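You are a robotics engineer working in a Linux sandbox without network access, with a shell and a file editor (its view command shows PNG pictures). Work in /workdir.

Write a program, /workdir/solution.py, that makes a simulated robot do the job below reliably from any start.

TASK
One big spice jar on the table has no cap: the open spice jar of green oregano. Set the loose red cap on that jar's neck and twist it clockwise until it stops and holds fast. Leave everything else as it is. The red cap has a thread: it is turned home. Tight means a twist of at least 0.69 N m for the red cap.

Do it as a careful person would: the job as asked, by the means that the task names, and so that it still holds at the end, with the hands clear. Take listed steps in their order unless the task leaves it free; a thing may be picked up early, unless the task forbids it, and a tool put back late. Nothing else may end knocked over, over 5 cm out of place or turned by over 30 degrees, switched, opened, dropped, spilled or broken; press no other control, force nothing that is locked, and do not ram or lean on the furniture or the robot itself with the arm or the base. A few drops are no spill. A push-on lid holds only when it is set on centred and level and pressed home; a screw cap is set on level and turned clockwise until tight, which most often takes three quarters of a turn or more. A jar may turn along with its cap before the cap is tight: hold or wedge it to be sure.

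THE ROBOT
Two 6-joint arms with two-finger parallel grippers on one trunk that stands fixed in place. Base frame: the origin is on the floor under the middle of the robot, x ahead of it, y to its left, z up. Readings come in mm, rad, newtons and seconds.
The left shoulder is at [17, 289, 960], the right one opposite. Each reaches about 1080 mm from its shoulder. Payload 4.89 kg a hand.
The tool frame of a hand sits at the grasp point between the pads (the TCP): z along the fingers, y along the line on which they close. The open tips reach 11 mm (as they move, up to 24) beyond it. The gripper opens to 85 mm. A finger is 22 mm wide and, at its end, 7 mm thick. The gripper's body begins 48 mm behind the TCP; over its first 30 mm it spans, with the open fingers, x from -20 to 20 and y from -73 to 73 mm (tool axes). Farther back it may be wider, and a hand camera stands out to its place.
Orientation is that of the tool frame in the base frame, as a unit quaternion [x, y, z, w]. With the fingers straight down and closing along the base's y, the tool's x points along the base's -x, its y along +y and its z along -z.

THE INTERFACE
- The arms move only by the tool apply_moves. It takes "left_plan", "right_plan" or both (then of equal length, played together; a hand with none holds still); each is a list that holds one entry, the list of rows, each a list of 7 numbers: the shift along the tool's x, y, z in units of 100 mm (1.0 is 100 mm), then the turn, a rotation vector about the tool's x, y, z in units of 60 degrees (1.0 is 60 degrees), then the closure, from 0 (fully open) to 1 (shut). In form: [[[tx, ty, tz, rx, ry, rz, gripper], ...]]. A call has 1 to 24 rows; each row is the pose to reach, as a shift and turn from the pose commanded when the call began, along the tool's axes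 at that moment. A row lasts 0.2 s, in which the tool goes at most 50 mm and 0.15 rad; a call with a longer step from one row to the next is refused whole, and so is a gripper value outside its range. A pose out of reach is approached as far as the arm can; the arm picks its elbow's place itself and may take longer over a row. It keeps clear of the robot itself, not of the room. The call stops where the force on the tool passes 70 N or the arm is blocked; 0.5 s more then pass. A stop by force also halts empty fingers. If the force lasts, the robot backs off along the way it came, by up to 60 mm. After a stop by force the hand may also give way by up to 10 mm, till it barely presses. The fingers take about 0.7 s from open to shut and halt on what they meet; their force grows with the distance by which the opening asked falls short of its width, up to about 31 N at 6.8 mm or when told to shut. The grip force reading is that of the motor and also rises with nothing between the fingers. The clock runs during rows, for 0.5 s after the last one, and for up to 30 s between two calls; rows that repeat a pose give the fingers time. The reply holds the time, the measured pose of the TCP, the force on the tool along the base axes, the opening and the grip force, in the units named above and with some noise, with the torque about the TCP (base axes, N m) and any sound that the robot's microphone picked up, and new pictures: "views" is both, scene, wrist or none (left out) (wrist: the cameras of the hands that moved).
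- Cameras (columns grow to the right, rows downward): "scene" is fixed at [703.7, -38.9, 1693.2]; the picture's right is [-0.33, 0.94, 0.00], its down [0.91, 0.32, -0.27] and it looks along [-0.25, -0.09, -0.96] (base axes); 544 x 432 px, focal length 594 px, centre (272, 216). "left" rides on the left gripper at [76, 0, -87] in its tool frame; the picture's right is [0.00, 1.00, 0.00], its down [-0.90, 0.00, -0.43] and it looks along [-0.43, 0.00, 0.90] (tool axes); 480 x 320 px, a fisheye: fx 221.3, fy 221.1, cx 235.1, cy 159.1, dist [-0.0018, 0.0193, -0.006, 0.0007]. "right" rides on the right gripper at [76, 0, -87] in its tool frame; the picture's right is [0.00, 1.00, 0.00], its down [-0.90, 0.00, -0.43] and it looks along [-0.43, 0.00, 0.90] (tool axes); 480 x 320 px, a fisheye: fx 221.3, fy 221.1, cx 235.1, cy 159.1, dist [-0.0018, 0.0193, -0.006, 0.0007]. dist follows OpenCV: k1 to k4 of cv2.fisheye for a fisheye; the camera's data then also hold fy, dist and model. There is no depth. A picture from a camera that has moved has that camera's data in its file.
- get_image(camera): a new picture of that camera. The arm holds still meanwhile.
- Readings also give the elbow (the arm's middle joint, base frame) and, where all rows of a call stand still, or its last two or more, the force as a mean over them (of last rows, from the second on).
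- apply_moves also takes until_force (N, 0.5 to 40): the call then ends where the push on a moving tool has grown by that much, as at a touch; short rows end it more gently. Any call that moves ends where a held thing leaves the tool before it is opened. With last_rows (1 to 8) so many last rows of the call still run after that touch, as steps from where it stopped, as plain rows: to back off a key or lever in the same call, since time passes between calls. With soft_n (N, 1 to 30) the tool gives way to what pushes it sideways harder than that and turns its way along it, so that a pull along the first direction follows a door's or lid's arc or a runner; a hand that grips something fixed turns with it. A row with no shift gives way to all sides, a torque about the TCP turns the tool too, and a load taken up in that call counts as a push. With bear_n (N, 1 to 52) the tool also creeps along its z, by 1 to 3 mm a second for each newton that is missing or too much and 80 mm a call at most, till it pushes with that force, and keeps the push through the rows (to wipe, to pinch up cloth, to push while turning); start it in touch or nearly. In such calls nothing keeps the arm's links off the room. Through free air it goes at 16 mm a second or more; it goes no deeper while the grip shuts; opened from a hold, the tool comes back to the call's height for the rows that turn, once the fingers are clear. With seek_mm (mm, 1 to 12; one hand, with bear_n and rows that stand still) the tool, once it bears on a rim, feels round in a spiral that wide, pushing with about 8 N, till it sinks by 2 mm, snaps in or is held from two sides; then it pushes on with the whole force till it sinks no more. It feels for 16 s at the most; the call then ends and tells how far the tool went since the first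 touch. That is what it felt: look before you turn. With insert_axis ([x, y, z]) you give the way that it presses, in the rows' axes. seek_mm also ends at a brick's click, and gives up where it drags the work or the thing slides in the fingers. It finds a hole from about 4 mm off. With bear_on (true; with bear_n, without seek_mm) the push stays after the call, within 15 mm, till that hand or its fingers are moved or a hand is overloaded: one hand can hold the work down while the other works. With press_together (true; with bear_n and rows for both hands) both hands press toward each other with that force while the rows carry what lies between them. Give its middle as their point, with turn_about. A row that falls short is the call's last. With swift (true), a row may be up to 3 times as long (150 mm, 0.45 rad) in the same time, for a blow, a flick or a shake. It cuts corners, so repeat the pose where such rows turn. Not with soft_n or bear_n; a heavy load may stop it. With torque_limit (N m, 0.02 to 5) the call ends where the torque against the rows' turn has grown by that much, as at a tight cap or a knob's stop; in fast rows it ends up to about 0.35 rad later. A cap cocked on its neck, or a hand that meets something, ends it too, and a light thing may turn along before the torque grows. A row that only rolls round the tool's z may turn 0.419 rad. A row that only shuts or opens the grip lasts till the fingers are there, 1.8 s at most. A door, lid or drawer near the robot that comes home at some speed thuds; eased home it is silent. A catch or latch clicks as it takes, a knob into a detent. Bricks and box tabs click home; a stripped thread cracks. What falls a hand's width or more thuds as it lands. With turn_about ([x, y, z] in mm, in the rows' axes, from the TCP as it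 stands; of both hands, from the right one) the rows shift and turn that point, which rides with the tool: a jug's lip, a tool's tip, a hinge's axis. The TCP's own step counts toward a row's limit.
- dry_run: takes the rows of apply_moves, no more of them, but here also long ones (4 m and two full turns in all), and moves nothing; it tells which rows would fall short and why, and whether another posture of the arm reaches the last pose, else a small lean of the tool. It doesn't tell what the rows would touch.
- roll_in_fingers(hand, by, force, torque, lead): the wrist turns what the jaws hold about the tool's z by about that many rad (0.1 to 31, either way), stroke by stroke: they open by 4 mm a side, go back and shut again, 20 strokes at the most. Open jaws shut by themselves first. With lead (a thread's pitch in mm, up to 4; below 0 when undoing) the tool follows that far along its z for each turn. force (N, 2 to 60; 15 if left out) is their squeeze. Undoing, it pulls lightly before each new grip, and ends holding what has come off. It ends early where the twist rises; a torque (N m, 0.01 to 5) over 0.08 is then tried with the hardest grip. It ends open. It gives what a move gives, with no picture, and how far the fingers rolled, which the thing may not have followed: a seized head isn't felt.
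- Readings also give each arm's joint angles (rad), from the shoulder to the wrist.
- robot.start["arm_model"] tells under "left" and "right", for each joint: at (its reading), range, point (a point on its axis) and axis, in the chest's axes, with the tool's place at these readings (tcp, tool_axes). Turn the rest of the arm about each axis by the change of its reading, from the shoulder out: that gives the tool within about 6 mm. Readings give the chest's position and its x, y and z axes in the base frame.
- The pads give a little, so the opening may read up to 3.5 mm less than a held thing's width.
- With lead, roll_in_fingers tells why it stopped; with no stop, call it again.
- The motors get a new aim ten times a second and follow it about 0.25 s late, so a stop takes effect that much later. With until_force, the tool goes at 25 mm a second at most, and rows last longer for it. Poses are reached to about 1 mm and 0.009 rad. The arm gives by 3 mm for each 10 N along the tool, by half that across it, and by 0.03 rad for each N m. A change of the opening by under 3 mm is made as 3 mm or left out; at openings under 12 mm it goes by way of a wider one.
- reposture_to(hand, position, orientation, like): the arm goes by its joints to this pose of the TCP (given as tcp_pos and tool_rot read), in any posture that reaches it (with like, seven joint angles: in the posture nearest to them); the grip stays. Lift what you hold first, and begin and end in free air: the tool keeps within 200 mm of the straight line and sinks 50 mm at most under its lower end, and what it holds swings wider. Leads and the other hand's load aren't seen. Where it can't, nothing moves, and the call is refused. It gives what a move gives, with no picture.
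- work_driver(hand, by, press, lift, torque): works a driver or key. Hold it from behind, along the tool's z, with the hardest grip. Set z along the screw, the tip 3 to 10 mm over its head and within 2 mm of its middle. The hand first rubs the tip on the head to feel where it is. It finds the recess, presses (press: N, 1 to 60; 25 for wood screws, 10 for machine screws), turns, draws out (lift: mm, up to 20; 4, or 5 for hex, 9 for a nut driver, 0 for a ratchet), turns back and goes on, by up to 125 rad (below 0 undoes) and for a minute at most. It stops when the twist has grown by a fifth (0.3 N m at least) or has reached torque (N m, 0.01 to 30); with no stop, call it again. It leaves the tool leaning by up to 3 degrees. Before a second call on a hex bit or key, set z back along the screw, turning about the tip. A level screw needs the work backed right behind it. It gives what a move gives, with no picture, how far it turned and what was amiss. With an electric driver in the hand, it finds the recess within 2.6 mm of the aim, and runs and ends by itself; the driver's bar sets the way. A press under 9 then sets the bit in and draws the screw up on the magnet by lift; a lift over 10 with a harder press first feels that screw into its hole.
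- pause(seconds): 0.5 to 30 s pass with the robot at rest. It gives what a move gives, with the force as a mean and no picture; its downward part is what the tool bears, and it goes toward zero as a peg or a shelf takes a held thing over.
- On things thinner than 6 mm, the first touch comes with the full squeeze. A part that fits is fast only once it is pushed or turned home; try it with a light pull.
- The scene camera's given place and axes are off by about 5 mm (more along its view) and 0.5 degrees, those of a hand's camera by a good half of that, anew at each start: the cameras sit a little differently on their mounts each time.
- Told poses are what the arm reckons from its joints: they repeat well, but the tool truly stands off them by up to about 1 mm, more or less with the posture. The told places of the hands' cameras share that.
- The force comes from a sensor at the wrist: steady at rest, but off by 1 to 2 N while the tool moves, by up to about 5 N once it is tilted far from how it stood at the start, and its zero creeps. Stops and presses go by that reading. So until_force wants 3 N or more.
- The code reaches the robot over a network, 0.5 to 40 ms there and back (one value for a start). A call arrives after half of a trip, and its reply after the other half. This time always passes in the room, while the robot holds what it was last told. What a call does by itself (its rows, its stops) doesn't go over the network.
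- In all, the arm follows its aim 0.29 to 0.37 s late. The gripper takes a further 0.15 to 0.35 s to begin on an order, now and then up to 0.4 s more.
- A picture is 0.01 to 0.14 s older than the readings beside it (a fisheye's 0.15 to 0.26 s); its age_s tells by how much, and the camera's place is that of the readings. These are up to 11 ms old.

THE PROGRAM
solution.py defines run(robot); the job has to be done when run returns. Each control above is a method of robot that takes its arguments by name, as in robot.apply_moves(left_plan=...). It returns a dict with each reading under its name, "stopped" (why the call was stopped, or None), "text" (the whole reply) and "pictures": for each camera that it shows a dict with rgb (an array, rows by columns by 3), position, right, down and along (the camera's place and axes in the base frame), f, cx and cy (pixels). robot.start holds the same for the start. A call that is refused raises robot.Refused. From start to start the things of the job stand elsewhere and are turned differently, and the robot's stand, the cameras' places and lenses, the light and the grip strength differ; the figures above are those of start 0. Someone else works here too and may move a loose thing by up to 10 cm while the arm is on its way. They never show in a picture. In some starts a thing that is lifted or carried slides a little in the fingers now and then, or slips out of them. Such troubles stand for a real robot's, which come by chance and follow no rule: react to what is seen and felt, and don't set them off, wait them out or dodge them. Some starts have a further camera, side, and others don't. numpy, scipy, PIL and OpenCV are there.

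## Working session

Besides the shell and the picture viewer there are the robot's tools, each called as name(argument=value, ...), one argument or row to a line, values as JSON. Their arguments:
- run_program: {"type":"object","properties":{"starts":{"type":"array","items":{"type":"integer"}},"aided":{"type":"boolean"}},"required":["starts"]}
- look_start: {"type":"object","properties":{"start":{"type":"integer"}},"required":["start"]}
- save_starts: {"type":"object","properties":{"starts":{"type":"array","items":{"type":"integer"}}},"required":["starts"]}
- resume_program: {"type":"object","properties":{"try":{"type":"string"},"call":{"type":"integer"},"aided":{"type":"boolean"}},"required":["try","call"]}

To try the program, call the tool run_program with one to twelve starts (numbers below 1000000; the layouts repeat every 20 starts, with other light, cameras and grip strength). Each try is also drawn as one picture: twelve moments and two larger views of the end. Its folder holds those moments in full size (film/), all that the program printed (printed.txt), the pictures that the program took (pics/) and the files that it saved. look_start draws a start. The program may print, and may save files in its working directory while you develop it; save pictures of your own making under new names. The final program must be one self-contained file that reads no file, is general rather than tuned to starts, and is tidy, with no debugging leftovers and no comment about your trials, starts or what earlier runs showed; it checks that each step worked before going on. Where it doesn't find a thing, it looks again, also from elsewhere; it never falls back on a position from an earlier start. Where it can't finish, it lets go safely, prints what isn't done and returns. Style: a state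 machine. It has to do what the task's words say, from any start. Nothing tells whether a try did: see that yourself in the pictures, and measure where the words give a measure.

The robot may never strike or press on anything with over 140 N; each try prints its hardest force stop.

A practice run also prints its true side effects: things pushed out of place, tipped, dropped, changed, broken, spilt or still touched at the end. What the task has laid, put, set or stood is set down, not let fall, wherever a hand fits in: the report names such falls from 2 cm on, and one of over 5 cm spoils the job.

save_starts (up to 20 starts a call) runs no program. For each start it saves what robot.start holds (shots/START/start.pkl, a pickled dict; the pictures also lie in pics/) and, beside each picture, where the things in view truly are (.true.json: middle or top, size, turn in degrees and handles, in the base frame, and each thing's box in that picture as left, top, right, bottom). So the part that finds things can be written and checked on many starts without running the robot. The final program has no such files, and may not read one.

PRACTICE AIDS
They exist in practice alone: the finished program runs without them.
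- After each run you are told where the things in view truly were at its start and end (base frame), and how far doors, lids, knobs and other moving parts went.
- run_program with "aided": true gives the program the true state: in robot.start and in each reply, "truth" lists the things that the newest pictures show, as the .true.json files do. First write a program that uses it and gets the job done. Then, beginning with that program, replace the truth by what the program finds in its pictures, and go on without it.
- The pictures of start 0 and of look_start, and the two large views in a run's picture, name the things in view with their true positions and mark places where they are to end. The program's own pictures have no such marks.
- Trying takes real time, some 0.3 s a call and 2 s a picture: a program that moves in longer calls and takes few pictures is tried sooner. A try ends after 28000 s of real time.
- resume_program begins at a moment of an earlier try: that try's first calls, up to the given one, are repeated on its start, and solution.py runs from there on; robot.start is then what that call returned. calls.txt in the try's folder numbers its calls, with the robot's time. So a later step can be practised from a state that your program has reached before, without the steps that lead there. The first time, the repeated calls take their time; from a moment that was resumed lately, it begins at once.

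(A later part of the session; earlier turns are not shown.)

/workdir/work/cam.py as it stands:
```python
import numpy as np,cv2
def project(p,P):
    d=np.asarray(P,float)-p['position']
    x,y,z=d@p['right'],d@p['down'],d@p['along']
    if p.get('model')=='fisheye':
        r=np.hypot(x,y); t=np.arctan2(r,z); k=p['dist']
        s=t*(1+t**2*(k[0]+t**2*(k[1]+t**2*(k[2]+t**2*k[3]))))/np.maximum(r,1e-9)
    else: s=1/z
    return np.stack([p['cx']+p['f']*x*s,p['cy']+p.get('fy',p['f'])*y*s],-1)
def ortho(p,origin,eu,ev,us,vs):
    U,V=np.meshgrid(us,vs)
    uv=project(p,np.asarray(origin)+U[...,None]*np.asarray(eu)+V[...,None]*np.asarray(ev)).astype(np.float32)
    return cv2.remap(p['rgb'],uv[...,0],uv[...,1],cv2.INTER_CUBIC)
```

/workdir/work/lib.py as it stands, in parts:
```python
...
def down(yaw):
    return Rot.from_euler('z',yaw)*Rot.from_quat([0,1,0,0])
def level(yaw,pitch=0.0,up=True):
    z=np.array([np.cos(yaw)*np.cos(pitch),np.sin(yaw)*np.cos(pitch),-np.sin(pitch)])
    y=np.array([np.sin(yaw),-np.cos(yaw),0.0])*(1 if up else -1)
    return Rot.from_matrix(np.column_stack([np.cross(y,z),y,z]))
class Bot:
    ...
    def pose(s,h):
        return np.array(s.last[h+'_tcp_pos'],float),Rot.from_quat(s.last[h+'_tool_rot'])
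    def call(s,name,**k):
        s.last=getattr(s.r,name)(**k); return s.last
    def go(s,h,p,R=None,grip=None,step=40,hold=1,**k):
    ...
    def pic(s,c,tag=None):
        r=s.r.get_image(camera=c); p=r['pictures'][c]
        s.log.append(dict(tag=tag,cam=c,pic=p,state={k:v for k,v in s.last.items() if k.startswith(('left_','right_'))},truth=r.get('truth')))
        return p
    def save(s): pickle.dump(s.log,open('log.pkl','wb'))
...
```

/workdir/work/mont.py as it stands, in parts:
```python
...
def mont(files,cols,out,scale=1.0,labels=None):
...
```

```bash
cd /workdir/work && cat > data.py <<'E'
import pickle,json,glob,numpy as np
def load(i):
    s=pickle.load(open(f'../shots/{i}/start.pkl','rb'))
    T=[t for f in glob.glob(f'../shots/{i}/pics/*.true.json') for t in json.load(open(f))['things']]
    jar=[t for t in T if t['name']=='big spice jar' and t['yaw'] not in(-172,-164)][0]
    other=[t for t in T if t['name']=='big spice jar' and t['yaw']==-172 and t!=jar][0]
    cap=np.array(other['centre'])+[-42,285,-73]
    return s,jar,cap
E
python3 - <<'E'
from data import *; from cam import *; from mont import *
ims=[];rows=[]
for i in range(60):
    s,j,c=load(i); p=s['pictures']['scene']
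    us=np.arange(-60,60,1.)
    J=np.array(j['centre']); 
    a=ortho(p,[J[0],J[1],850],[1,0,0],[0,1,0],us,us); b=ortho(p,c+[0,0,10],[1,0,0],[0,1,0],us,us)
    ims.append(np.hstack([a,b])[...,::-1])
    def ch(x):
        x=np.median(x.reshape(-1,3),0).astype(float)+3; return [np.log(x[0]/x[1]),np.log(x[1]/x[2]),x.max()]
    t=ortho(p,c+[-10,70,-9],[1,0,0],[0,1,0],us/4,us/4)
    rows.append(ch(a[45:75,45:75])+ch(b[45:75,45:75])+ch(t))
rows=np.array(rows); np.set_printoptions(precision=2,suppress=True)
print(rows.min(0));print(np.median(rows,0));print(rows.max(0))
mont(ims,7,'a.png',labels=range(60))
print([(i,load(i)[1]['centre'][:2],load(i)[1]['yaw']) for i in (0,20,40,7,27,47)])
E
```

```text
[-0.04  0.21 49.    0.93 -0.06 99.   -0.07 -0.04 63.  ]
[  0.1    0.5   76.     1.3    0.07 131.5    0.     0.04 154.5 ]
[  0.37   0.75 121.     1.52   0.3  222.     0.24   0.18 234.  ]
[(0, [634.0, -109.0], -5.0), (20, [634.0, -109.0], -5.0), (40, [634.0, -109.0], -5.0), (7, [678.0, -34.0], 108.0), (27, [678.0, -34.0], 108.0), (47, [678.0, -34.0], 108.0)]
```

View /workdir/work/a.png

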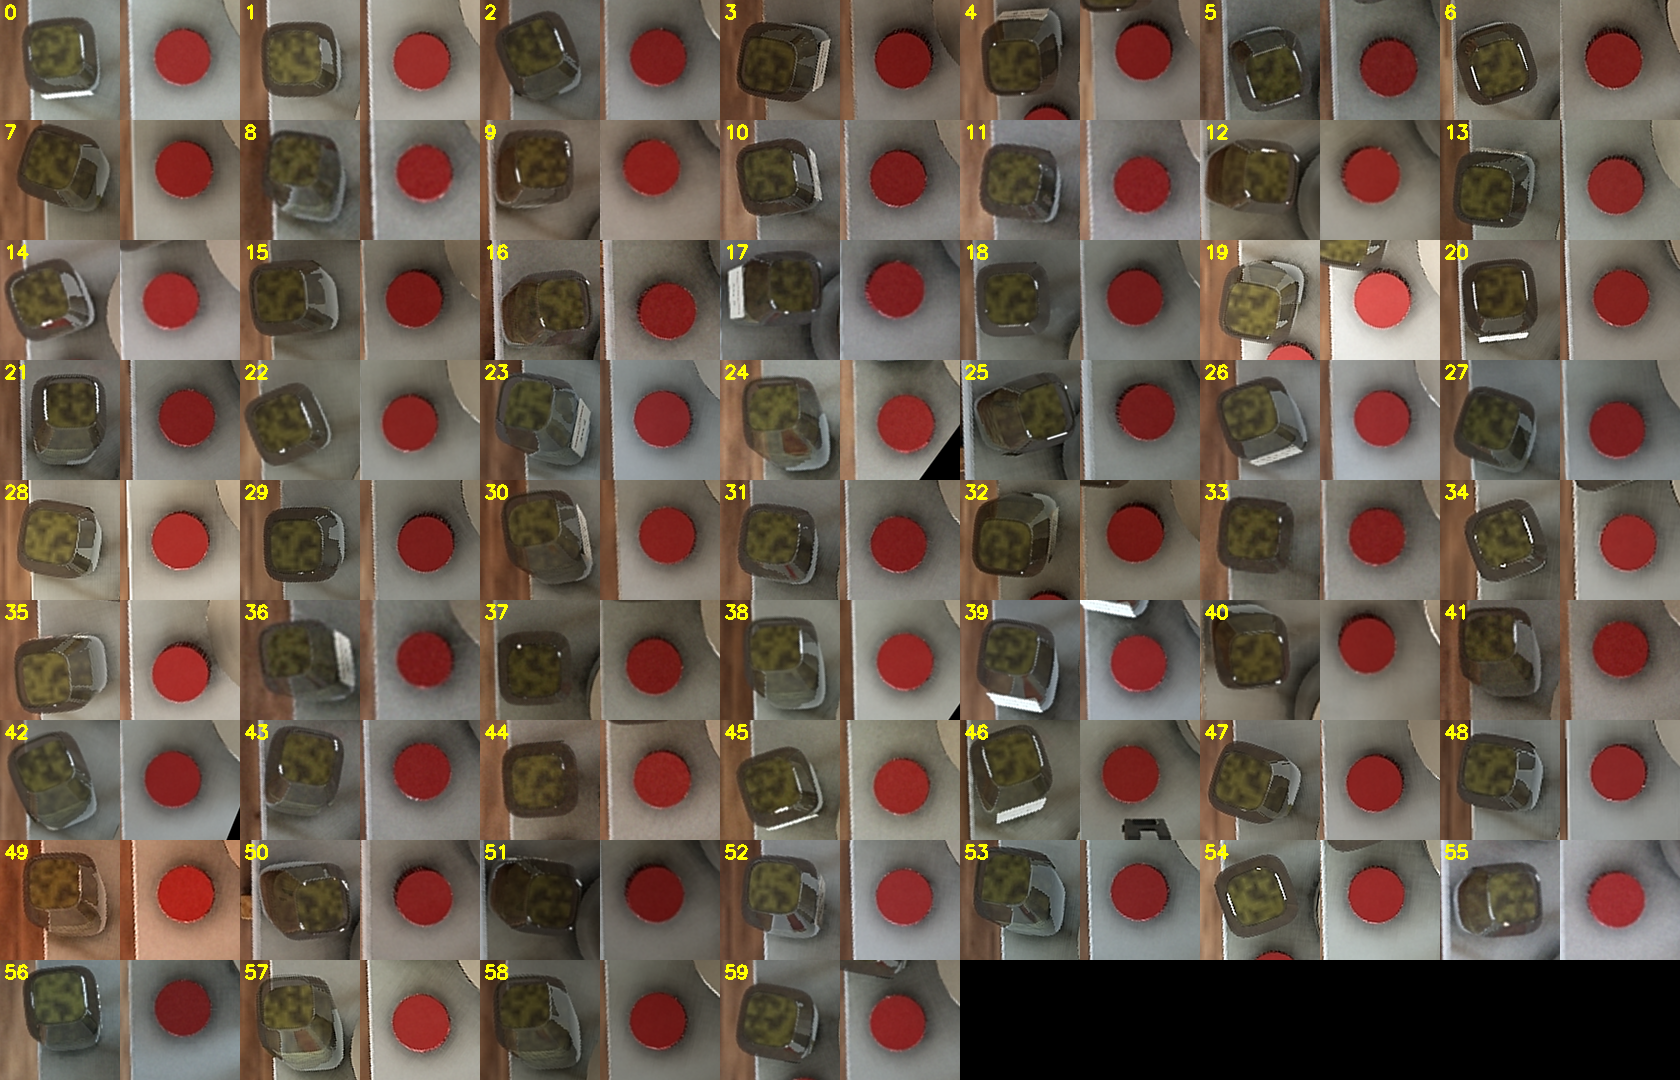

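```bash
cd /workdir/work && cat > per0.py <<'E'
import numpy as np,cv2
def chroma(rgb,blur=0.8):
    log=np.log(cv2.GaussianBlur(rgb.astype(np.float32),(0,0),blur)+4.0)
    a,b=log[...,0]-log[...,1],log[...,1]-log[...,2]
    v=rgb.max(2).astype(np.float32)
    w=np.where(v<245,v,0)*np.exp(-(a*a+b*b)/(2*0.22**2))
    edges=np.linspace(-0.5,0.5,101)
    h=np.histogram2d(a.ravel(),b.ravel(),[edges,edges],weights=w.ravel())[0]
    i,j=np.unravel_index(cv2.GaussianBlur(h,(0,0),2.0).argmax(),h.shape)
    return a-(edges[i]+0.005),b-(edges[j]+0.005),(edges[i]+0.005,edges[j]+0.005)
E
python3 - <<'E'
from data import *; from cam import *; from mont import *; from per0 import *
ims=[];W=[]
for i in range(60):
    s,j,c=load(i)
    for n,p in s['pictures'].items():
        a,b,w=chroma(p['rgb']); W.append((i,n,*np.round(w,2)))
        if i in(49,51,56,19) and n!='side':
            g=np.clip((b-1.6*np.abs(a-0.03))/0.5,0,1); r=np.clip((a-1.0*np.abs(b))/1.0,0,1)
            ims.append(np.uint8(255*np.dstack([p['rgb'].mean(2)/600,g,r])))
print([w for w in W if max(abs(w[2]),abs(w[3]))>0.16])
mont(ims,3,'a.png')
E
```

```text
[(49, 'scene', np.float64(0.24), np.float64(0.18))]
```

View /workdir/work/a.png

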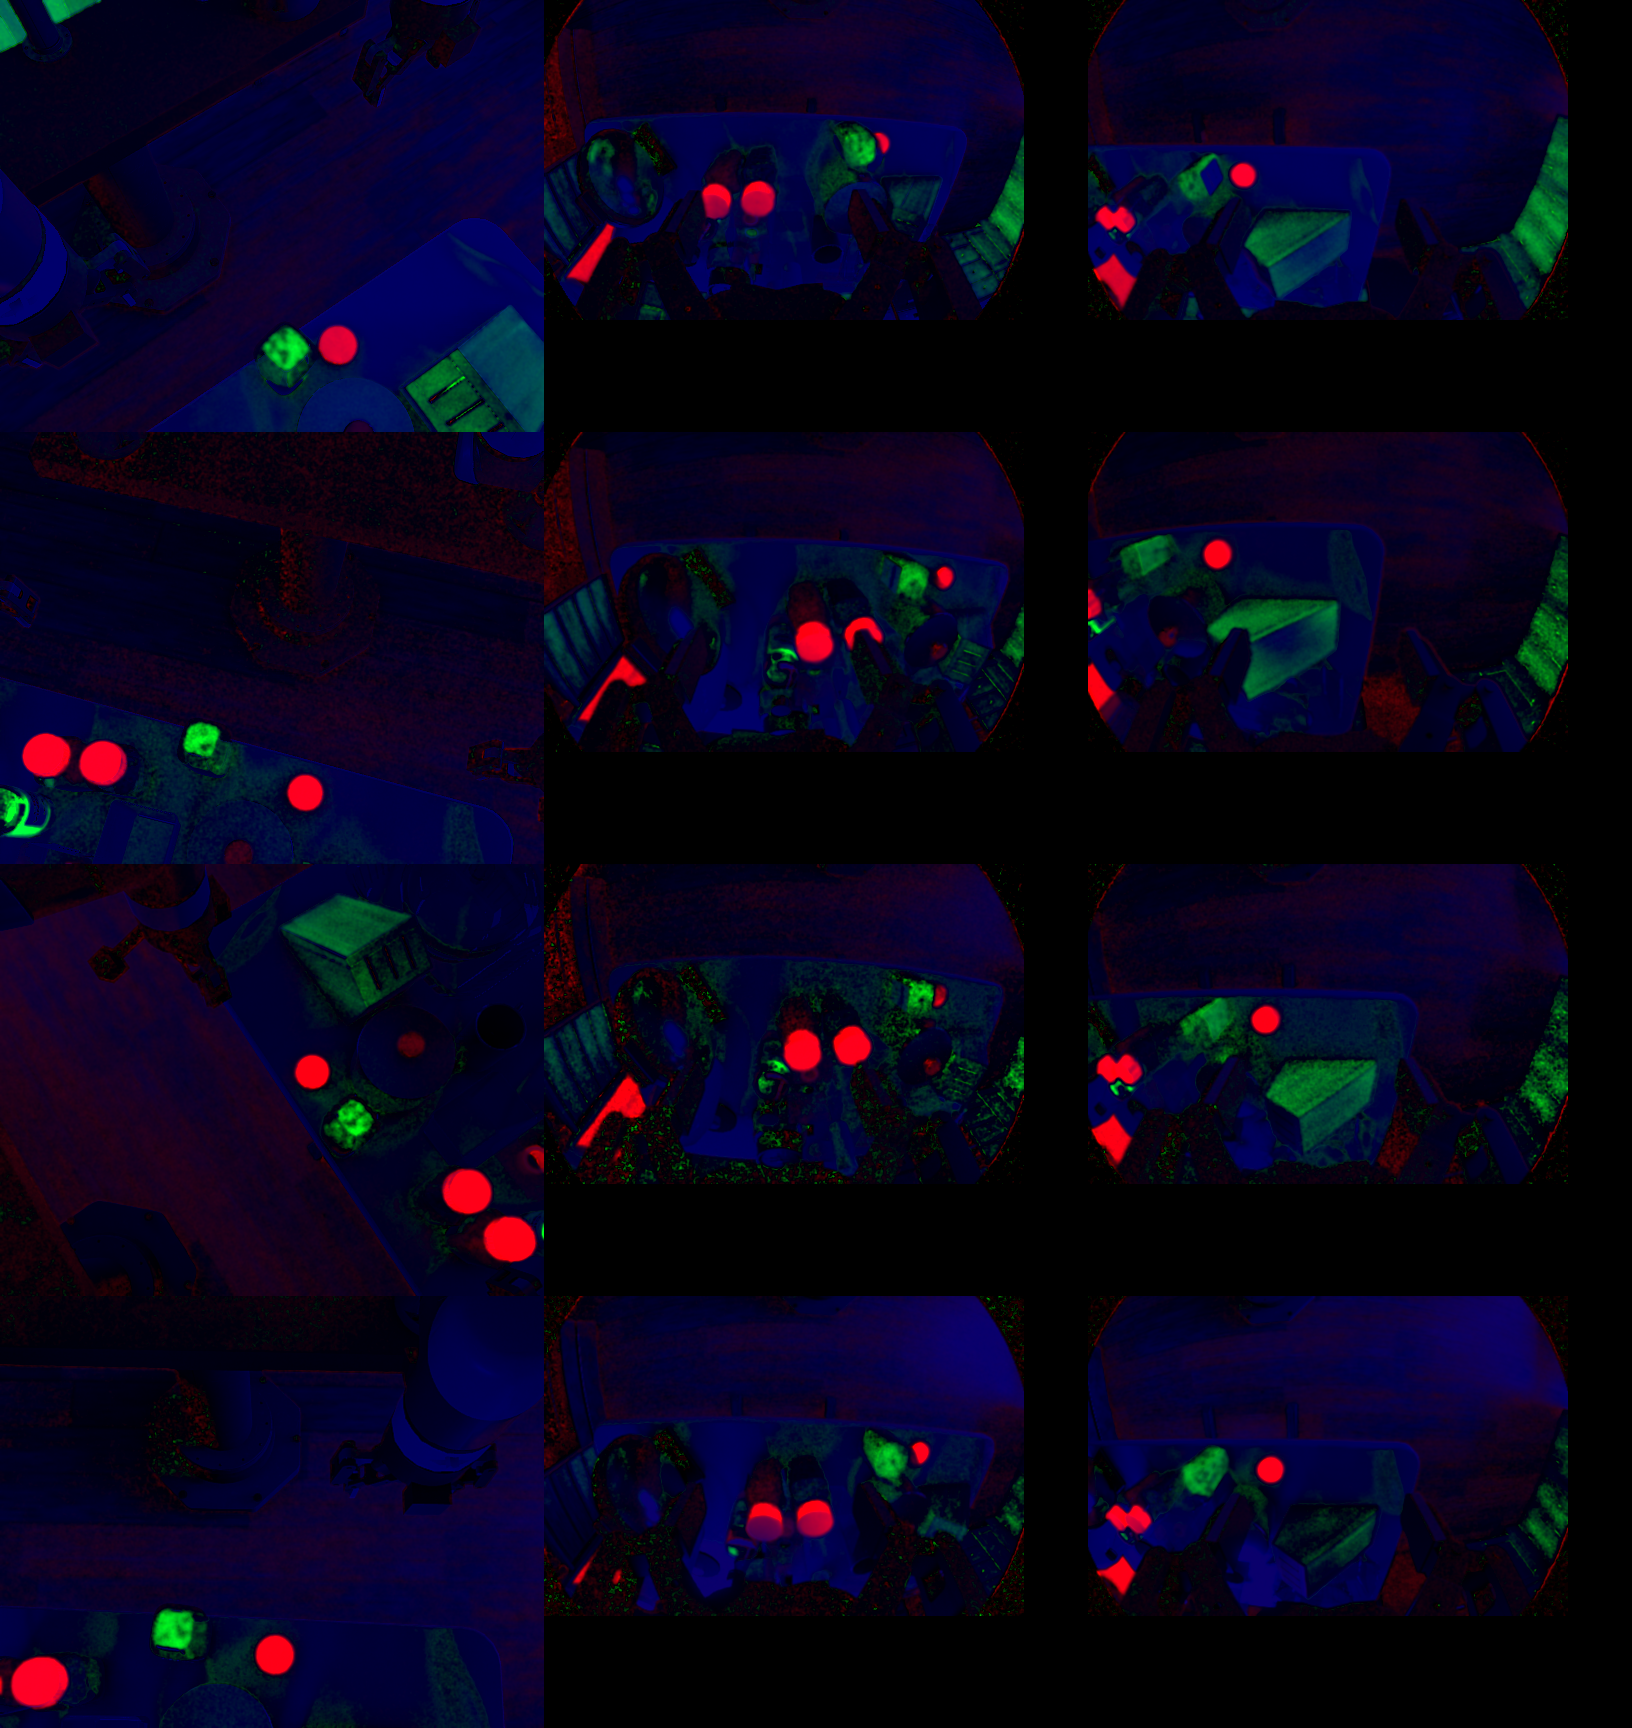

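```bash
cd /workdir && cat > work/e7.py <<'E'
def lean(az,tilt):
    return Rot.from_rotvec(tilt*np.array([-np.sin(az),np.cos(az),0]))*down(az+np.pi)
CAM=np.array([76,0,-87.])
def run(robot):
    b=Bot(robot); out=open('notes.txt','w'); rng=np.random.default_rng(int(abs(robot.start['left_tcp_pos'][0])*10))
    T=robot.start['truth']
    C0=np.array([t for t in T if t['name']=='big spice jar' and t['yaw']==-172][0]['centre'])+[-42,285,-73]
    def things():
        T=b.last['truth']
        jars=[t for t in T if t['name']=='big spice jar' and t['centre'][1]>C0[1]-250]; caps=[t for t in T if t['name']=='red cap' and t['centre'][1]>C0[1]-250]
        return (jars[0] if jars else None),(caps[0] if caps else None)
    def note(tag):
        j,c=things(); p,R=b.pose('left'); r=b.last
        print(tag,r['clock'],'jar',j and (j['centre'],j['yaw']),'cap',c and (c['centre'],c['tilt'],c['yaw']),p,r['left_grip_width'],r['left_finger_force'],'Fz',r['left_contact_force'][2],'T',r['left_wrist_torque'][2],r['right_wrist_torque'][2],'q6',r['left_joint angles'][6],(r['stopped'] or '')[:40],[l for l in r['text'].split('\n') if 'sound' in l or 'heard' in l],file=out,flush=True)
    def look(h,P,R,tag):
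        b.go(h,P-R.apply(CAM),R,hold=2); b.pic(h,tag); note(tag)
    note('start')
    j,c=things(); J=np.array(j['centre']); C=np.array(c['centre']) if c else C0
    yaw=np.radians((j['yaw']+45)%90-45); Rr=level(yaw); a=np.array([np.cos(yaw),np.sin(yaw),0])
    b.go('right',[450,-300,1150],down(0))
    b.call('reposture_to',hand='right',position=[450,-300,1100],orientation=list(level(0).as_quat()),like=[0.1,-0.26,0,2.43,0.61,-1.5,0])
    for y in (90,-90):
        look('left',np.array([J[0],J[1],1080])+[*rng.normal(0,3,2),0],down(np.radians(y)),'jar')
    j,c=things(); C=np.array(c['centre']) if c else C0
    look('left',np.array([C[0],C[1],1080]),down(np.radians(-90)),'cap')
    j,c=things(); C=np.array(c['centre']) if c else C0
    R=lean(np.radians(110),np.radians(15)); z=R.apply([0,0,1])
    b.go('left',C-90*z,R,grip=0.15,hold=2); b.pic('left','pre'); note('pre')
    j,c=things(); C=np.array(c['centre']) if c else C0
    b.go('left',C-5*z,R,until_force=5,step=10); note('table')
    p=b.pose('left')[0]
    b.go('left',p-6*z,R); b.pic('left','at')
    b.go('left',p-6*z,R,grip=1.0,hold=3); note('grip')
    b.go('left',p+[0,0,200],R); note('lift')
    j,c=things(); J=np.array(j['centre'])
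    b.go('right',J-130*a+[0,0,150],Rr)
    b.go('right',J-130*a+[0,0,-15],Rr); b.pic('right','side')
    b.go('right',J+[0,0,-15],Rr,step=20)
    b.go('right',J+[0,0,-15],Rr,grip=1.0,hold=3); note('held')
    j,c=things(); J=np.array(j['centre'])
    P=np.array([J[0],J[1],1080]); look('left',P,R,'both')
    j,c=things(); p,R=b.pose('left'); off=p-c['centre']
    b.go('left',np.array([J[0],J[1],950])+off,R,hold=2); b.pic('left','over'); note('over')
    b.go('left',np.array([J[0],J[1],925])+off,R,until_force=4,step=2); note('touch')
    ax=R.inv().apply([0,0,-1]); piv=list(R.inv().apply(-off))
    rows=[[0,0,0,*(ax*0.1*i/(np.pi/3)),1.0] for i in [0,0,0]+list(range(1,11))+[10,10]]
    b.call('apply_moves',left_plan=[rows],bear_n=6,torque_limit=0.4,turn_about=piv); note('start')
    p,R=b.pose('left'); b.go('left',p+[0,0,4],R,until_force=5,step=1); note('pull')
    p,R=b.pose('left'); b.go('left',p,R,grip=0.1,hold=3); b.go('left',p+[0,0,40],R)
    R=down(np.radians(110)); b.go('left',[J[0],J[1],985],R,hold=2); b.pic('left','on'); note('on')
    b.go('left',[J[0],J[1],951],R); b.go('left',[J[0],J[1],951],R,grip=1.0,hold=3); note('regrip')
    for k in range(5):
        rows=[[0,0,0.04*0.05*i/6.28,0,0,0.05*i/(np.pi/3),1.0] for i in range(1,25)]
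        r=b.call('apply_moves',left_plan=[rows],torque_limit=0.25); note('turn')
        if r['stopped']: break
    for k in range(25):
        r=b.call('apply_moves',left_plan=[[[0,0,0,0,0,0.012/(np.pi/3),1.0]]*2]); note('step')
        if r['left_wrist_torque'][2]>0.95: break
    b.call('pause',seconds=1); note('pause')
    p,R=b.pose('left'); b.go('left',p,R,grip=0.1,hold=3); note('open'); b.go('left',p,R,grip=1.0,hold=3); note('regrip')
    for k in range(14):
        r=b.call('apply_moves',left_plan=[[[0,0,0,0,0,-0.01/(np.pi/3),1.0]]*2]); note('undo')
    b.save()
E
cat work/lib.py work/e7.py > solution.py
```

```text
(no output)
```

run_program(
  starts=[7,19,51],
  aided=true,
)

```text
start 7: the program ran to its end; ended at 152 s after 100 calls; force stops 0; side effects: table spice is still touched; picture: runs/010_start7/film.png
truly, at the start (base frame, mm): big spice jar middle [678.0, -34.0, 842.0], turned 108.0 degrees; red cap middle [742.0, -185.0, 935.0], turned -172.0 degrees; red cap middle [750.0, -265.0, 935.0], turned -164.0 degrees; big spice jar middle [742.0, -185.0, 842.0], turned -172.0 degrees; lid middle [835.0, -315.0, 988.0], turned -130.0 degrees; big spice jar middle [750.0, -265.0, 842.0], turned -164.0 degrees; small pot lid middle [815.0, 25.0, 893.0], turned -180.0 degrees; vinegar bottle middle [835.0, -315.0, 876.0], turned -130.0 degrees; flatbread press lid middle [717.0, -480.0, 886.0], turned to 0.0 degrees (shut 0.0, open 60.0); clear food tub middle [847.0, -122.0, 820.0], turned -180.0 degrees
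truly, at the end (base frame, mm): big spice jar middle [679.0, -35.0, 843.0], turned 108.0 degrees; red cap middle [700.0, 100.0, 769.0], turned -180.0 degrees; red cap middle [742.0, -185.0, 935.0], turned -172.0 degrees; steel pot middle [815.0, 25.0, 817.0], turned -180.0 degrees; small pot lid middle [815.0, 25.0, 893.0], turned -180.0 degrees; big spice jar middle [742.0, -185.0, 842.0], turned -172.0 degrees; clear food tub middle [847.0, -122.0, 820.0], turned -180.0 degrees; red cap middle [750.0, -265.0, 935.0], turned -164.0 degrees; big spice jar middle [750.0, -265.0, 842.0], turned -164.0 degrees; tall mug middle [973.0, -22.0, 823.0], turned 10.0 degrees; napkin ring middle [909.0, -225.0, 777.0], turned -180.0 degrees; slotted wooden block middle [868.0, 230.0, 852.0], turned 179.0 degrees; clear bag middle [935.0, -225.0, 808.0]; vinegar bottle middle [835.0, -315.0, 876.0], turned -130.0 degrees; napkin ring middle [961.0, -225.0, 777.0], turned -180.0 degrees; glass casserole middle [1065.0, 185.0, 828.0], turned 180.0 degrees
truly, parts that move: flatbread press lid turns from 0 (shut) to 60 (open) degrees: 0 at the start, 0 to 0 on the way, 0 at the end

start 19: the program ran to its end; ended at 128 s after 81 calls; force stops 0; side effects: table spice is still touched; picture: runs/010_start19/film.png
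truly, at the start (base frame, mm): big spice jar middle [629.0, 15.0, 842.0], turned 10.0 degrees; red cap middle [692.0, -185.0, 935.0], turned -172.0 degrees; red cap middle [700.0, -265.0, 935.0], turned -164.0 degrees; lid middle [785.0, -315.0, 988.0], turned -130.0 degrees; big spice jar middle [692.0, -185.0, 842.0], turned -172.0 degrees; big spice jar middle [700.0, -265.0, 842.0], turned -164.0 degrees; small pot lid middle [765.0, 25.0, 893.0], turned 180.0 degrees; red cap middle [650.0, 100.0, 769.0], turned 180.0 degrees; vinegar bottle middle [785.0, -315.0, 876.0], turned -130.0 degrees; clear food tub middle [797.0, -122.0, 820.0], turned 180.0 degrees; slotted wooden block middle [818.0, 230.0, 852.0], turned 179.0 degrees; flatbread press lid middle [667.0, -480.0, 886.0], turned to 0.0 degrees (shut 0.0, open 60.0)
truly, at the end (base frame, mm): big spice jar middle [630.0, 14.0, 843.0], turned 10.0 degrees; red cap middle [630.0, 14.0, 937.0], turned 123.0 degrees; steel pot middle [765.0, 25.0, 817.0], turned 180.0 degrees; small pot lid middle [765.0, 25.0, 893.0], turned 180.0 degrees; red cap middle [692.0, -185.0, 935.0], turned -172.0 degrees; big spice jar middle [692.0, -185.0, 842.0], turned -172.0 degrees; clear food tub middle [797.0, -122.0, 820.0], turned 180.0 degrees; red cap middle [700.0, -265.0, 935.0], turned -164.0 degrees; slotted wooden block middle [818.0, 230.0, 852.0], turned 179.0 degrees; tall mug middle [923.0, -22.0, 823.0], turned 10.0 degrees; big spice jar middle [700.0, -265.0, 842.0], turned -164.0 degrees; napkin ring middle [859.0, -225.0, 777.0], turned -180.0 degrees; clear bag middle [885.0, -225.0, 808.0]; vinegar bottle middle [785.0, -315.0, 876.0], turned -130.0 degrees; napkin ring middle [911.0, -225.0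, 777.0], turned 180.0 degrees; glass casserole middle [1015.0, 185.0, 828.0], turned 180.0 degrees
truly, parts that move: flatbread press lid turns from 0 (shut) to 60 (open) degrees: 0 at the start, 0 to 0 on the way, 0 at the end
STOP stopped in row 10 (left hand): the force on the tool changed by as much as was asked; the commanded pose now lies on the row's line, as far along as the tool got
STOP stopped in row 9 (left hand): the force on the tool changed by as much as was asked; the commanded pose now lies on the row's line, as far along as the tool got

start 51: the program ran to its end; ended at 128 s after 81 calls; force stops 0; side effects: table spice is still touched; picture: runs/010_start51/film.png
truly, at the start (base frame, mm): big spice jar middle [632.0, -67.0, 842.0], turned -173.0 degrees; red cap middle [700.0, -315.0, 935.0], turned -164.0 degrees; lid middle [785.0, -365.0, 988.0], turned -130.0 degrees; red cap middle [692.0, -235.0, 935.0], turned -172.0 degrees; flatbread press lid middle [667.0, -530.0, 886.0], turned to 0.0 degrees (shut 0.0, open 60.0); big spice jar middle [700.0, -315.0, 842.0], turned -164.0 degrees; big spice jar middle [692.0, -235.0, 842.0], turned -172.0 degrees; vinegar bottle middle [785.0, -365.0, 876.0], turned -130.0 degrees; round flatbread press middle [680.0, -553.0, 891.0], turned -152.0 degrees; red cap middle [650.0, 50.0, 769.0], turned -180.0 degrees; small pot lid middle [765.0, -25.0, 893.0], turned -180.0 degrees; slotted wooden block middle [818.0, 180.0, 852.0], turned 179.0 degrees; clear food tub middle [797.0, -172.0, 820.0], turned -180.0 degrees; steel pot middle [765.0, -25.0, 817.0], turned -180.0 degrees; gallon jug middle [870.0, -577.0, 891.0], turned -160.0 degrees; clear bag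 middle [885.0, -275.0, 808.0]
truly, at the end (base frame, mm): big spice jar middle [632.0, -66.0, 843.0], turned -173.0 degrees; red cap middle [632.0, -66.0, 937.0], turned 123.0 degrees; steel pot middle [765.0, -25.0, 817.0], turned -180.0 degrees; small pot lid middle [765.0, -25.0, 893.0], turned -180.0 degrees; red cap middle [692.0, -235.0, 935.0], turned -172.0 degrees; big spice jar middle [692.0, -235.0, 842.0], turned -172.0 degrees; clear food tub middle [797.0, -172.0, 820.0], turned -180.0 degrees; red cap middle [700.0, -315.0, 935.0], turned -164.0 degrees; big spice jar middle [700.0, -315.0, 842.0], turned -164.0 degrees; tall mug middle [923.0, -72.0, 823.0], turned 10.0 degrees; slotted wooden block middle [818.0, 180.0, 852.0], turned 179.0 degrees; napkin ring middle [859.0, -275.0, 777.0], turned -180.0 degrees; lid middle [785.0, -365.0, 988.0], turned -130.0 degrees; clear bag middle [885.0, -275.0, 808.0]; vinegar bottle middle [785.0, -365.0, 876.0], turned -130.0 degrees; napkin ring middle [911.0, -275.0, 777.0], turned -180.0 degrees
truly, parts that move: flatbread press lid turns from 0 (shut) to 60 (open) degrees: 0 at the start, 0 to 0 on the way, 0 at the end
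STOP stopped in row 10 (left hand): the force on the tool changed by as much as was asked; the commanded pose now lies on the row's line, as far along as the tool got
STOP stopped in row 9 (left hand): the force on the tool changed by as much as was asked; the commanded pose now lies on the row's line, as far along as the tool got
```

```bash
cd /workdir; d=$(ls -d runs/* | tail -3 | head -1); sed 's/\.0\b//g' $d/notes.txt | cut -c1-190
```

```text
start 0 jar ([629, 15, 842], 10) cap ([650, 100, 769], 0, 180) [ 484.2  282.1 1109.6] 85.3 0 Fz 0 T 0 0 q6 0.009  []
jar 9.6 jar ([629, 15, 842], 10) cap ([650, 100, 769], 0, 180) [633.6  94.2 992.9] 85.3 0 Fz 0.2 T 0 -0.1 q6 1.881  []
jar 16.5 jar ([629, 15, 842], 10) cap ([650, 100, 769], 0, 180) [630.4 -63.6 992.7] 85.3 0.1 Fz 0.1 T -0.02 -0.07 q6 -1.051  []
cap 18.2 jar ([629, 15, 842], 10) cap ([650, 100, 769], 0, 180) [650.   24.3 992.8] 85.3 0 Fz 0.3 T -0.03 -0.06 q6 -1.173  []
pre 20.3 jar ([629, 15, 842], 10) cap ([650, 100, 769], 0, 180) [642.2 122.2 856.9] 72.4 0 Fz 0 T 0.01 -0.05 q6 -1.025  []
table 24.5 jar ([629, 15, 842], 10) cap ([650, 100, 769], 0, 180) [649.6 102.3 777.9] 72.4 0.1 Fz 1.7 T 0 -0.07 q6 -0.998 stopped in row 10 (left hand): the force []
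grip 27.7 jar ([629, 15, 842], 10) cap ([651, 100, 770], 0, -180) [648.9 104.1 784.2] 56.1 38.5 Fz 1.7 T 0.02 -0.06 q6 -0.991  []
lift 29.6 jar ([629, 15, 842], 10) cap ([652, 97, 962], 0, 180) [650.5 100.9 977. ] 56.1 39.2 Fz -1.1 T -0.01 -0.05 q6 -0.995  []
held 38.3 jar ([630, 14, 843], 10) cap ([652, 97, 962], 0, 180) [650.5 100.9 976.7] 56.1 38.2 Fz -0.8 T 0.01 -0.08 q6 -0.995  []
both 40.3 jar ([630, 14, 843], 10) cap ([665, -80, 1001], 0, 180) [ 663.1  -75.7 1015.3] 56.1 38.9 Fz -0.4 T 0.01 -0.11 q6 -0.745  []
over 42 jar ([630, 14, 843], 10) cap ([630, 14, 950], 0, 180) [628.2  18.4 964.9] 56.1 38.8 Fz -0.7 T 0.05 -0.17 q6 -0.853  []
touch 44.3 jar ([630, 14, 843], 10) cap ([630, 14, 938], 0, 180) [628.4  18.1 952.4] 56.1 38.9 Fz 0.7 T 0.03 -0.12 q6 -0.853 stopped in row 9 (left hand): the force  []
start 48 jar ([630, 14, 843], 9) cap ([630, 14, 937], 0, 123) [632.6  17.1 952.1] 56.1 39.4 Fz 5.5 T 0.06 -0.16 q6 -1.894  []
pull 49.6 jar ([630, 14, 843], 9) cap ([630, 13, 938], 0, 123) [632.7  16.7 952.2] 56.1 38.9 Fz -3.1 T 0.05 -0.16 q6 -1.892  []
on 55.4 jar ([630, 14, 843], 10) cap ([630, 14, 937], 0, 123) [631.1  14.1 988.9] 76.5 0.2 Fz 0.3 T 0.02 -0.12 q6 -3.063  []
regrip 57.8 jar ([630, 14, 843], 10) cap ([630, 14, 937], 0, 123) [629.7  12.2 987.7] 0 27.7 Fz 0 T 0.01 -0.05 q6 -3.056  []
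turn 58.9 jar ([630, 14, 843], 10) cap ([630, 14, 937], 0, 123) [629.4   9.9 987.5] 0 27.7 Fz 0.2 T -0.01 -0.11 q6 -3.061  []
turn 59.9 jar ([630, 14, 843], 10) cap ([630, 14, 937], 0, 123) [628.    8.5 987.5] 0 27.9 Fz 0.4 T -0.01 -0.07 q6 -3.056  []
turn 61 jar ([630, 14, 843], 10) cap ([630, 14, 937], 0, 123) [627.7   6.1 987.4] 0 28 Fz 0.1 T -0.01 -0.11 q6 -3.058  []
turn 62.1 jar ([630, 14, 843], 10) cap ([630, 14, 937], 0, 123) [626.5   4.3 987.7] 0 27.9 Fz 0.5 T 0.01 -0.04 q6 -3.063  []
turn 63.1 jar ([630, 14, 843], 10) cap ([630, 14, 937], 0, 123) [626.1   2.  987.6] 0 28.3 Fz 0.2 T 0 -0.11 q6 -3.056  []
step 65.1 jar ([630, 14, 843], 10) cap ([630, 14, 937], 0, 123) [625.5   1.3 987.6] 0 28.1 Fz 0.1 T 0.01 -0.04 q6 -3.063  []
step 67 jar ([630, 14, 843], 10) cap ([630, 14, 937], 0, 123) [6.248e+02 5.000e-01 9.876e+02] 0 28 Fz 0.1 T 0.01 -0.1 q6 -3.063  []
step 69 jar ([630, 14, 843], 10) cap ([630, 14, 937], 0, 123) [6.247e+02 5.000e-01 9.875e+02] 0 28 Fz 0.1 T 0 -0.1 q6 -3.058  []
step 70.2 jar ([630, 14, 843], 10) cap ([630, 14, 937], 0, 123) [ 6.243e+02 -5.000e-01  9.876e+02] 0 28 Fz 0.1 T 0 -0.1 q6 -3.058  []
step 72.2 jar ([630, 14, 843], 10) cap ([630, 14, 937], 0, 123) [623.   -2.3 987.5] 0 28.1 Fz 0.2 T 0 -0.14 q6 -3.054  []
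step 74.1 jar ([630, 14, 843], 10) cap ([630, 14, 937], 0, 123) [622.9  -2.4 987.4] 0 27.7 Fz 0.2 T 0 -0.1 q6 -3.06  []
step 75.3 jar ([630, 14, 843], 10) cap ([630, 14, 937], 0, 123) [623.3  -3.6 987.4] 0 27.7 Fz 0.7 T 0 -0.08 q6 -3.06  []
step 77.3 jar ([630, 14, 843], 10) cap ([630, 14, 937], 0, 123) [622.6  -4.4 987.4] 0 28.3 Fz 0.3 T -0.01 -0.07 q6 -3.058  []
step 79.3 jar ([630, 14, 843], 10) cap ([630, 14, 937], 0, 123) [622.1  -5.2 987.4] 0 28 Fz 0.2 T 0 -0.12 q6 -3.065  []
step 80.5 jar ([630, 14, 843], 10) cap ([630, 14, 937], 0, 123) [621.4  -5.9 987.2] 0 27.9 Fz 0.3 T -0.01 -0.03 q6 -3.06  []
step 82.4 jar ([630, 14, 843], 10) cap ([630, 14, 937], 0, 123) [620.9  -6.9 987.3] 0 28 Fz -0.1 T -0.01 -0.06 q6 -3.058  []
step 84.4 jar ([630, 14, 843], 10) cap ([630, 14, 937], 0, 123) [620.8  -6.9 987.3] 0 27.7 Fz 0.6 T -0.02 -0.09 q6 -3.058  []
step 85.6 jar ([630, 14, 843], 10) cap ([630, 14, 937], 0, 123) [620.5  -8.8 987.6] 0 28.2 Fz 0.3 T -0.01 -0.11 q6 -3.06  []
step 87.6 jar ([630, 14, 843], 10) cap ([630, 14, 937], 0, 123) [619.9  -9.6 987.3] 0 27.8 Fz 0.5 T -0.01 -0.07 q6 -3.058  []
step 89.5 jar ([630, 14, 843], 10) cap ([630, 14, 937], 0, 123) [619.9  -9.5 987.2] 0 28.2 Fz 0.2 T 0 -0.06 q6 -3.058  []
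step 90.7 jar ([630, 14, 843], 10) cap ([630, 14, 937], 0, 123) [619.3 -10.5 987.4] 0 28 Fz 0.7 T -0.02 -0.08 q6 -3.061  []
step 92.7 jar ([630, 14, 843], 10) cap ([630, 14, 937], 0, 123) [618.2 -12.4 987.5] 0 28.1 Fz 0.2 T -0.03 -0.09 q6 -3.058  []
step 94.7 jar ([630, 14, 843], 10) cap ([630, 14, 937], 0, 123) [619.1 -12.3 987.8] 0 28 Fz 0.2 T -0.02 -0.07 q6 -3.058  []
step 95.9 jar ([630, 14, 843], 10) cap ([630, 14, 937], 0, 123) [618.1 -13.2 987.8] 0 27.8 Fz 0.5 T -0.01 -0.08 q6 -3.061  []
step 97.8 jar ([630, 14, 843], 10) cap ([630, 14, 937], 0, 123) [617.2 -14.8 987.6] 0 28.1 Fz -0.2 T -0.02 -0.09 q6 -3.058  []
step 99.8 jar ([630, 14, 843], 10) cap ([630, 14, 937], 0, 123) [617.4 -14.6 987.6] 0 27.9 Fz 0.4 T -0.03 -0.1 q6 -3.058  []
step 101 jar ([630, 14, 843], 10) cap ([630, 14, 937], 0, 123) [616.8 -15.7 987.6] 0 27.9 Fz 0.1 T -0.03 -0.05 q6 -3.061  []
step 103 jar ([630, 14, 843], 10) cap ([630, 14, 937], 0, 123) [616.1 -16.4 987.4] 0 27.9 Fz -0.1 T -0.02 -0.06 q6 -3.06  []
step 104.9 jar ([630, 14, 843], 10) cap ([630, 14, 937], 0, 123) [615.7 -16.9 987.3] 0 28.3 Fz 0.2 T 0 -0.12 q6 -3.06  []
step 106.1 jar ([630, 14, 843], 10) cap ([630, 14, 937], 0, 123) [616.  -18.2 987.5] 0 27.2 Fz 0.2 T -0.01 -0.08 q6 -3.058  []
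pause 107.7 jar ([630, 14, 843], 10) cap ([630, 14, 937], 0, 123) [616.1 -18.2 987.6] 0 28.1 Fz 0.3 T 0 -0.05 q6 -3.058  []
open 110.1 jar ([630, 14, 843], 10) cap ([630, 14, 937], 0, 123) [616.1 -18.2 987.6] 76.5 0 Fz 0.3 T -0.01 -0.04 q6 -3.063  []
regrip 112.2 jar ([630, 14, 843], 10) cap ([630, 14, 937], 0, 123) [616.1 -18.2 987.6] 0 28.9 Fz 0.5 T -0.01 -0.09 q6 -3.063  []
undo 113.2 jar ([630, 14, 843], 10) cap ([630, 14, 937], 0, 123) [615.7 -16.9 987.5] 0 29.2 Fz 0.2 T -0.02 -0.08 q6 -3.056  []
undo 115.2 jar ([630, 14, 843], 10) cap ([630, 14, 937], 0, 123) [615.7 -16.9 987.6] 0 29.2 Fz 0.4 T -0.01 -0.08 q6 -3.056  []
undo 116.3 jar ([630, 14, 843], 10) cap ([630, 14, 937], 0, 123) [615.7 -16.9 987.6] 0 28.6 Fz -0.2 T -0.01 -0.1 q6 -3.047  []
undo 117.3 jar ([630, 14, 843], 10) cap ([630, 14, 937], 0, 123) [615.8 -16.9 987.6] 0 28.7 Fz 0.5 T -0.02 -0.09 q6 -3.039  []
undo 118.4 jar ([630, 14, 843], 10) cap ([630, 14, 937], 0, 123) [615.8 -16.9 987.6] 0 28.4 Fz 0.4 T 0 -0.04 q6 -3.032  []
undo 119.5 jar ([630, 14, 843], 10) cap ([630, 14, 937], 0, 123) [615.7 -17.  987.6] 0 29 Fz 0.3 T 0 -0.06 q6 -3.016  []
undo 120.5 jar ([630, 14, 843], 10) cap ([630, 14, 937], 0, 123) [615.8 -17.  987.6] 0 29.4 Fz 0.2 T 0 -0.05 q6 -3.007  []
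undo 121.6 jar ([630, 14, 843], 10) cap ([630, 14, 937], 0, 123) [615.8 -17.  987.6] 0 29.3 Fz 0 T -0.01 -0.08 q6 -3  []
undo 122.6 jar ([630, 14, 843], 10) cap ([630, 14, 937], 0, 123) [615.8 -16.9 987.6] 0 29.1 Fz -0.1 T 0 -0.09 q6 -2.991  []
undo 123.7 jar ([630, 14, 843], 10) cap ([630, 14, 937], 0, 123) [615.8 -16.9 987.6] 0 29 Fz -0.1 T -0.02 -0.03 q6 -2.983  []
undo 124.8 jar ([630, 14, 843], 10) cap ([630, 14, 937], 0, 123) [615.8 -16.9 987.6] 0 28.6 Fz 0.2 T -0.03 -0.09 q6 -2.974  []
undo 125.8 jar ([630, 14, 843], 10) cap ([630, 14, 937], 0, 123) [615.8 -17.  987.7] 0 29 Fz 0.2 T -0.01 -0.05 q6 -2.96  []
undo 126.9 jar ([630, 14, 843], 10) cap ([630, 14, 937], 0, 123) [615.7 -17.1 987.7] 0 29.3 Fz 0.2 T -0.01 -0.08 q6 -2.948  []
undo 127.9 jar ([630, 14, 843], 10) cap ([630, 14, 937], 0, 123) [615.7 -17.1 987.6] 0 29.7 Fz 0.4 T -0.02 -0.09 q6 -2.939  []
```

```bash
cd /workdir/work && python3 - <<'E'
import pickle
from cam import *; from mont import *; from per0 import *
ims=[];lab=[]
for s in (19,51):
    L=pickle.load(open(f'../runs/010_start{s}/log.pkl','rb'))
    for e in L:
        if e['tag'] in('pre','at','both','over','on','cap'): ims.append(e['pic']['rgb'][...,::-1]); lab.append(e['tag'])
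mont(ims,4,'a.png',labels=lab)
ims=[]
for s in (19,51,7):
    L=pickle.load(open(f'../runs/010_start{s}/log.pkl','rb'))
    for e in L:
        if e['tag'] in('jar','both'):
            j=max([t for t in e['truth'] if t['name']=='big spice jar'],key=lambda t:t['centre'][1])
            us=np.arange(-60,60,0.5); p=dict(e['pic'])
            im=ortho(p,[*j['centre'][:2],857],[1,0,0],[0,1,0],us,us)
            a,b,w=chroma(p['rgb'],0.6); p['rgb']=np.float32(b-a); g=ortho(p,[*j['centre'][:2],857],[1,0,0],[0,1,0],us,us)
            g=np.uint8(255*np.clip(g/0.8+0.2,0,1))
            ims.append(np.hstack([np.uint8(255*(im[...,::-1]/255.)**0.7),np.dstack([g]*3)]))
mont(ims,3,'b.png')
E
```

```text
(no output)
```

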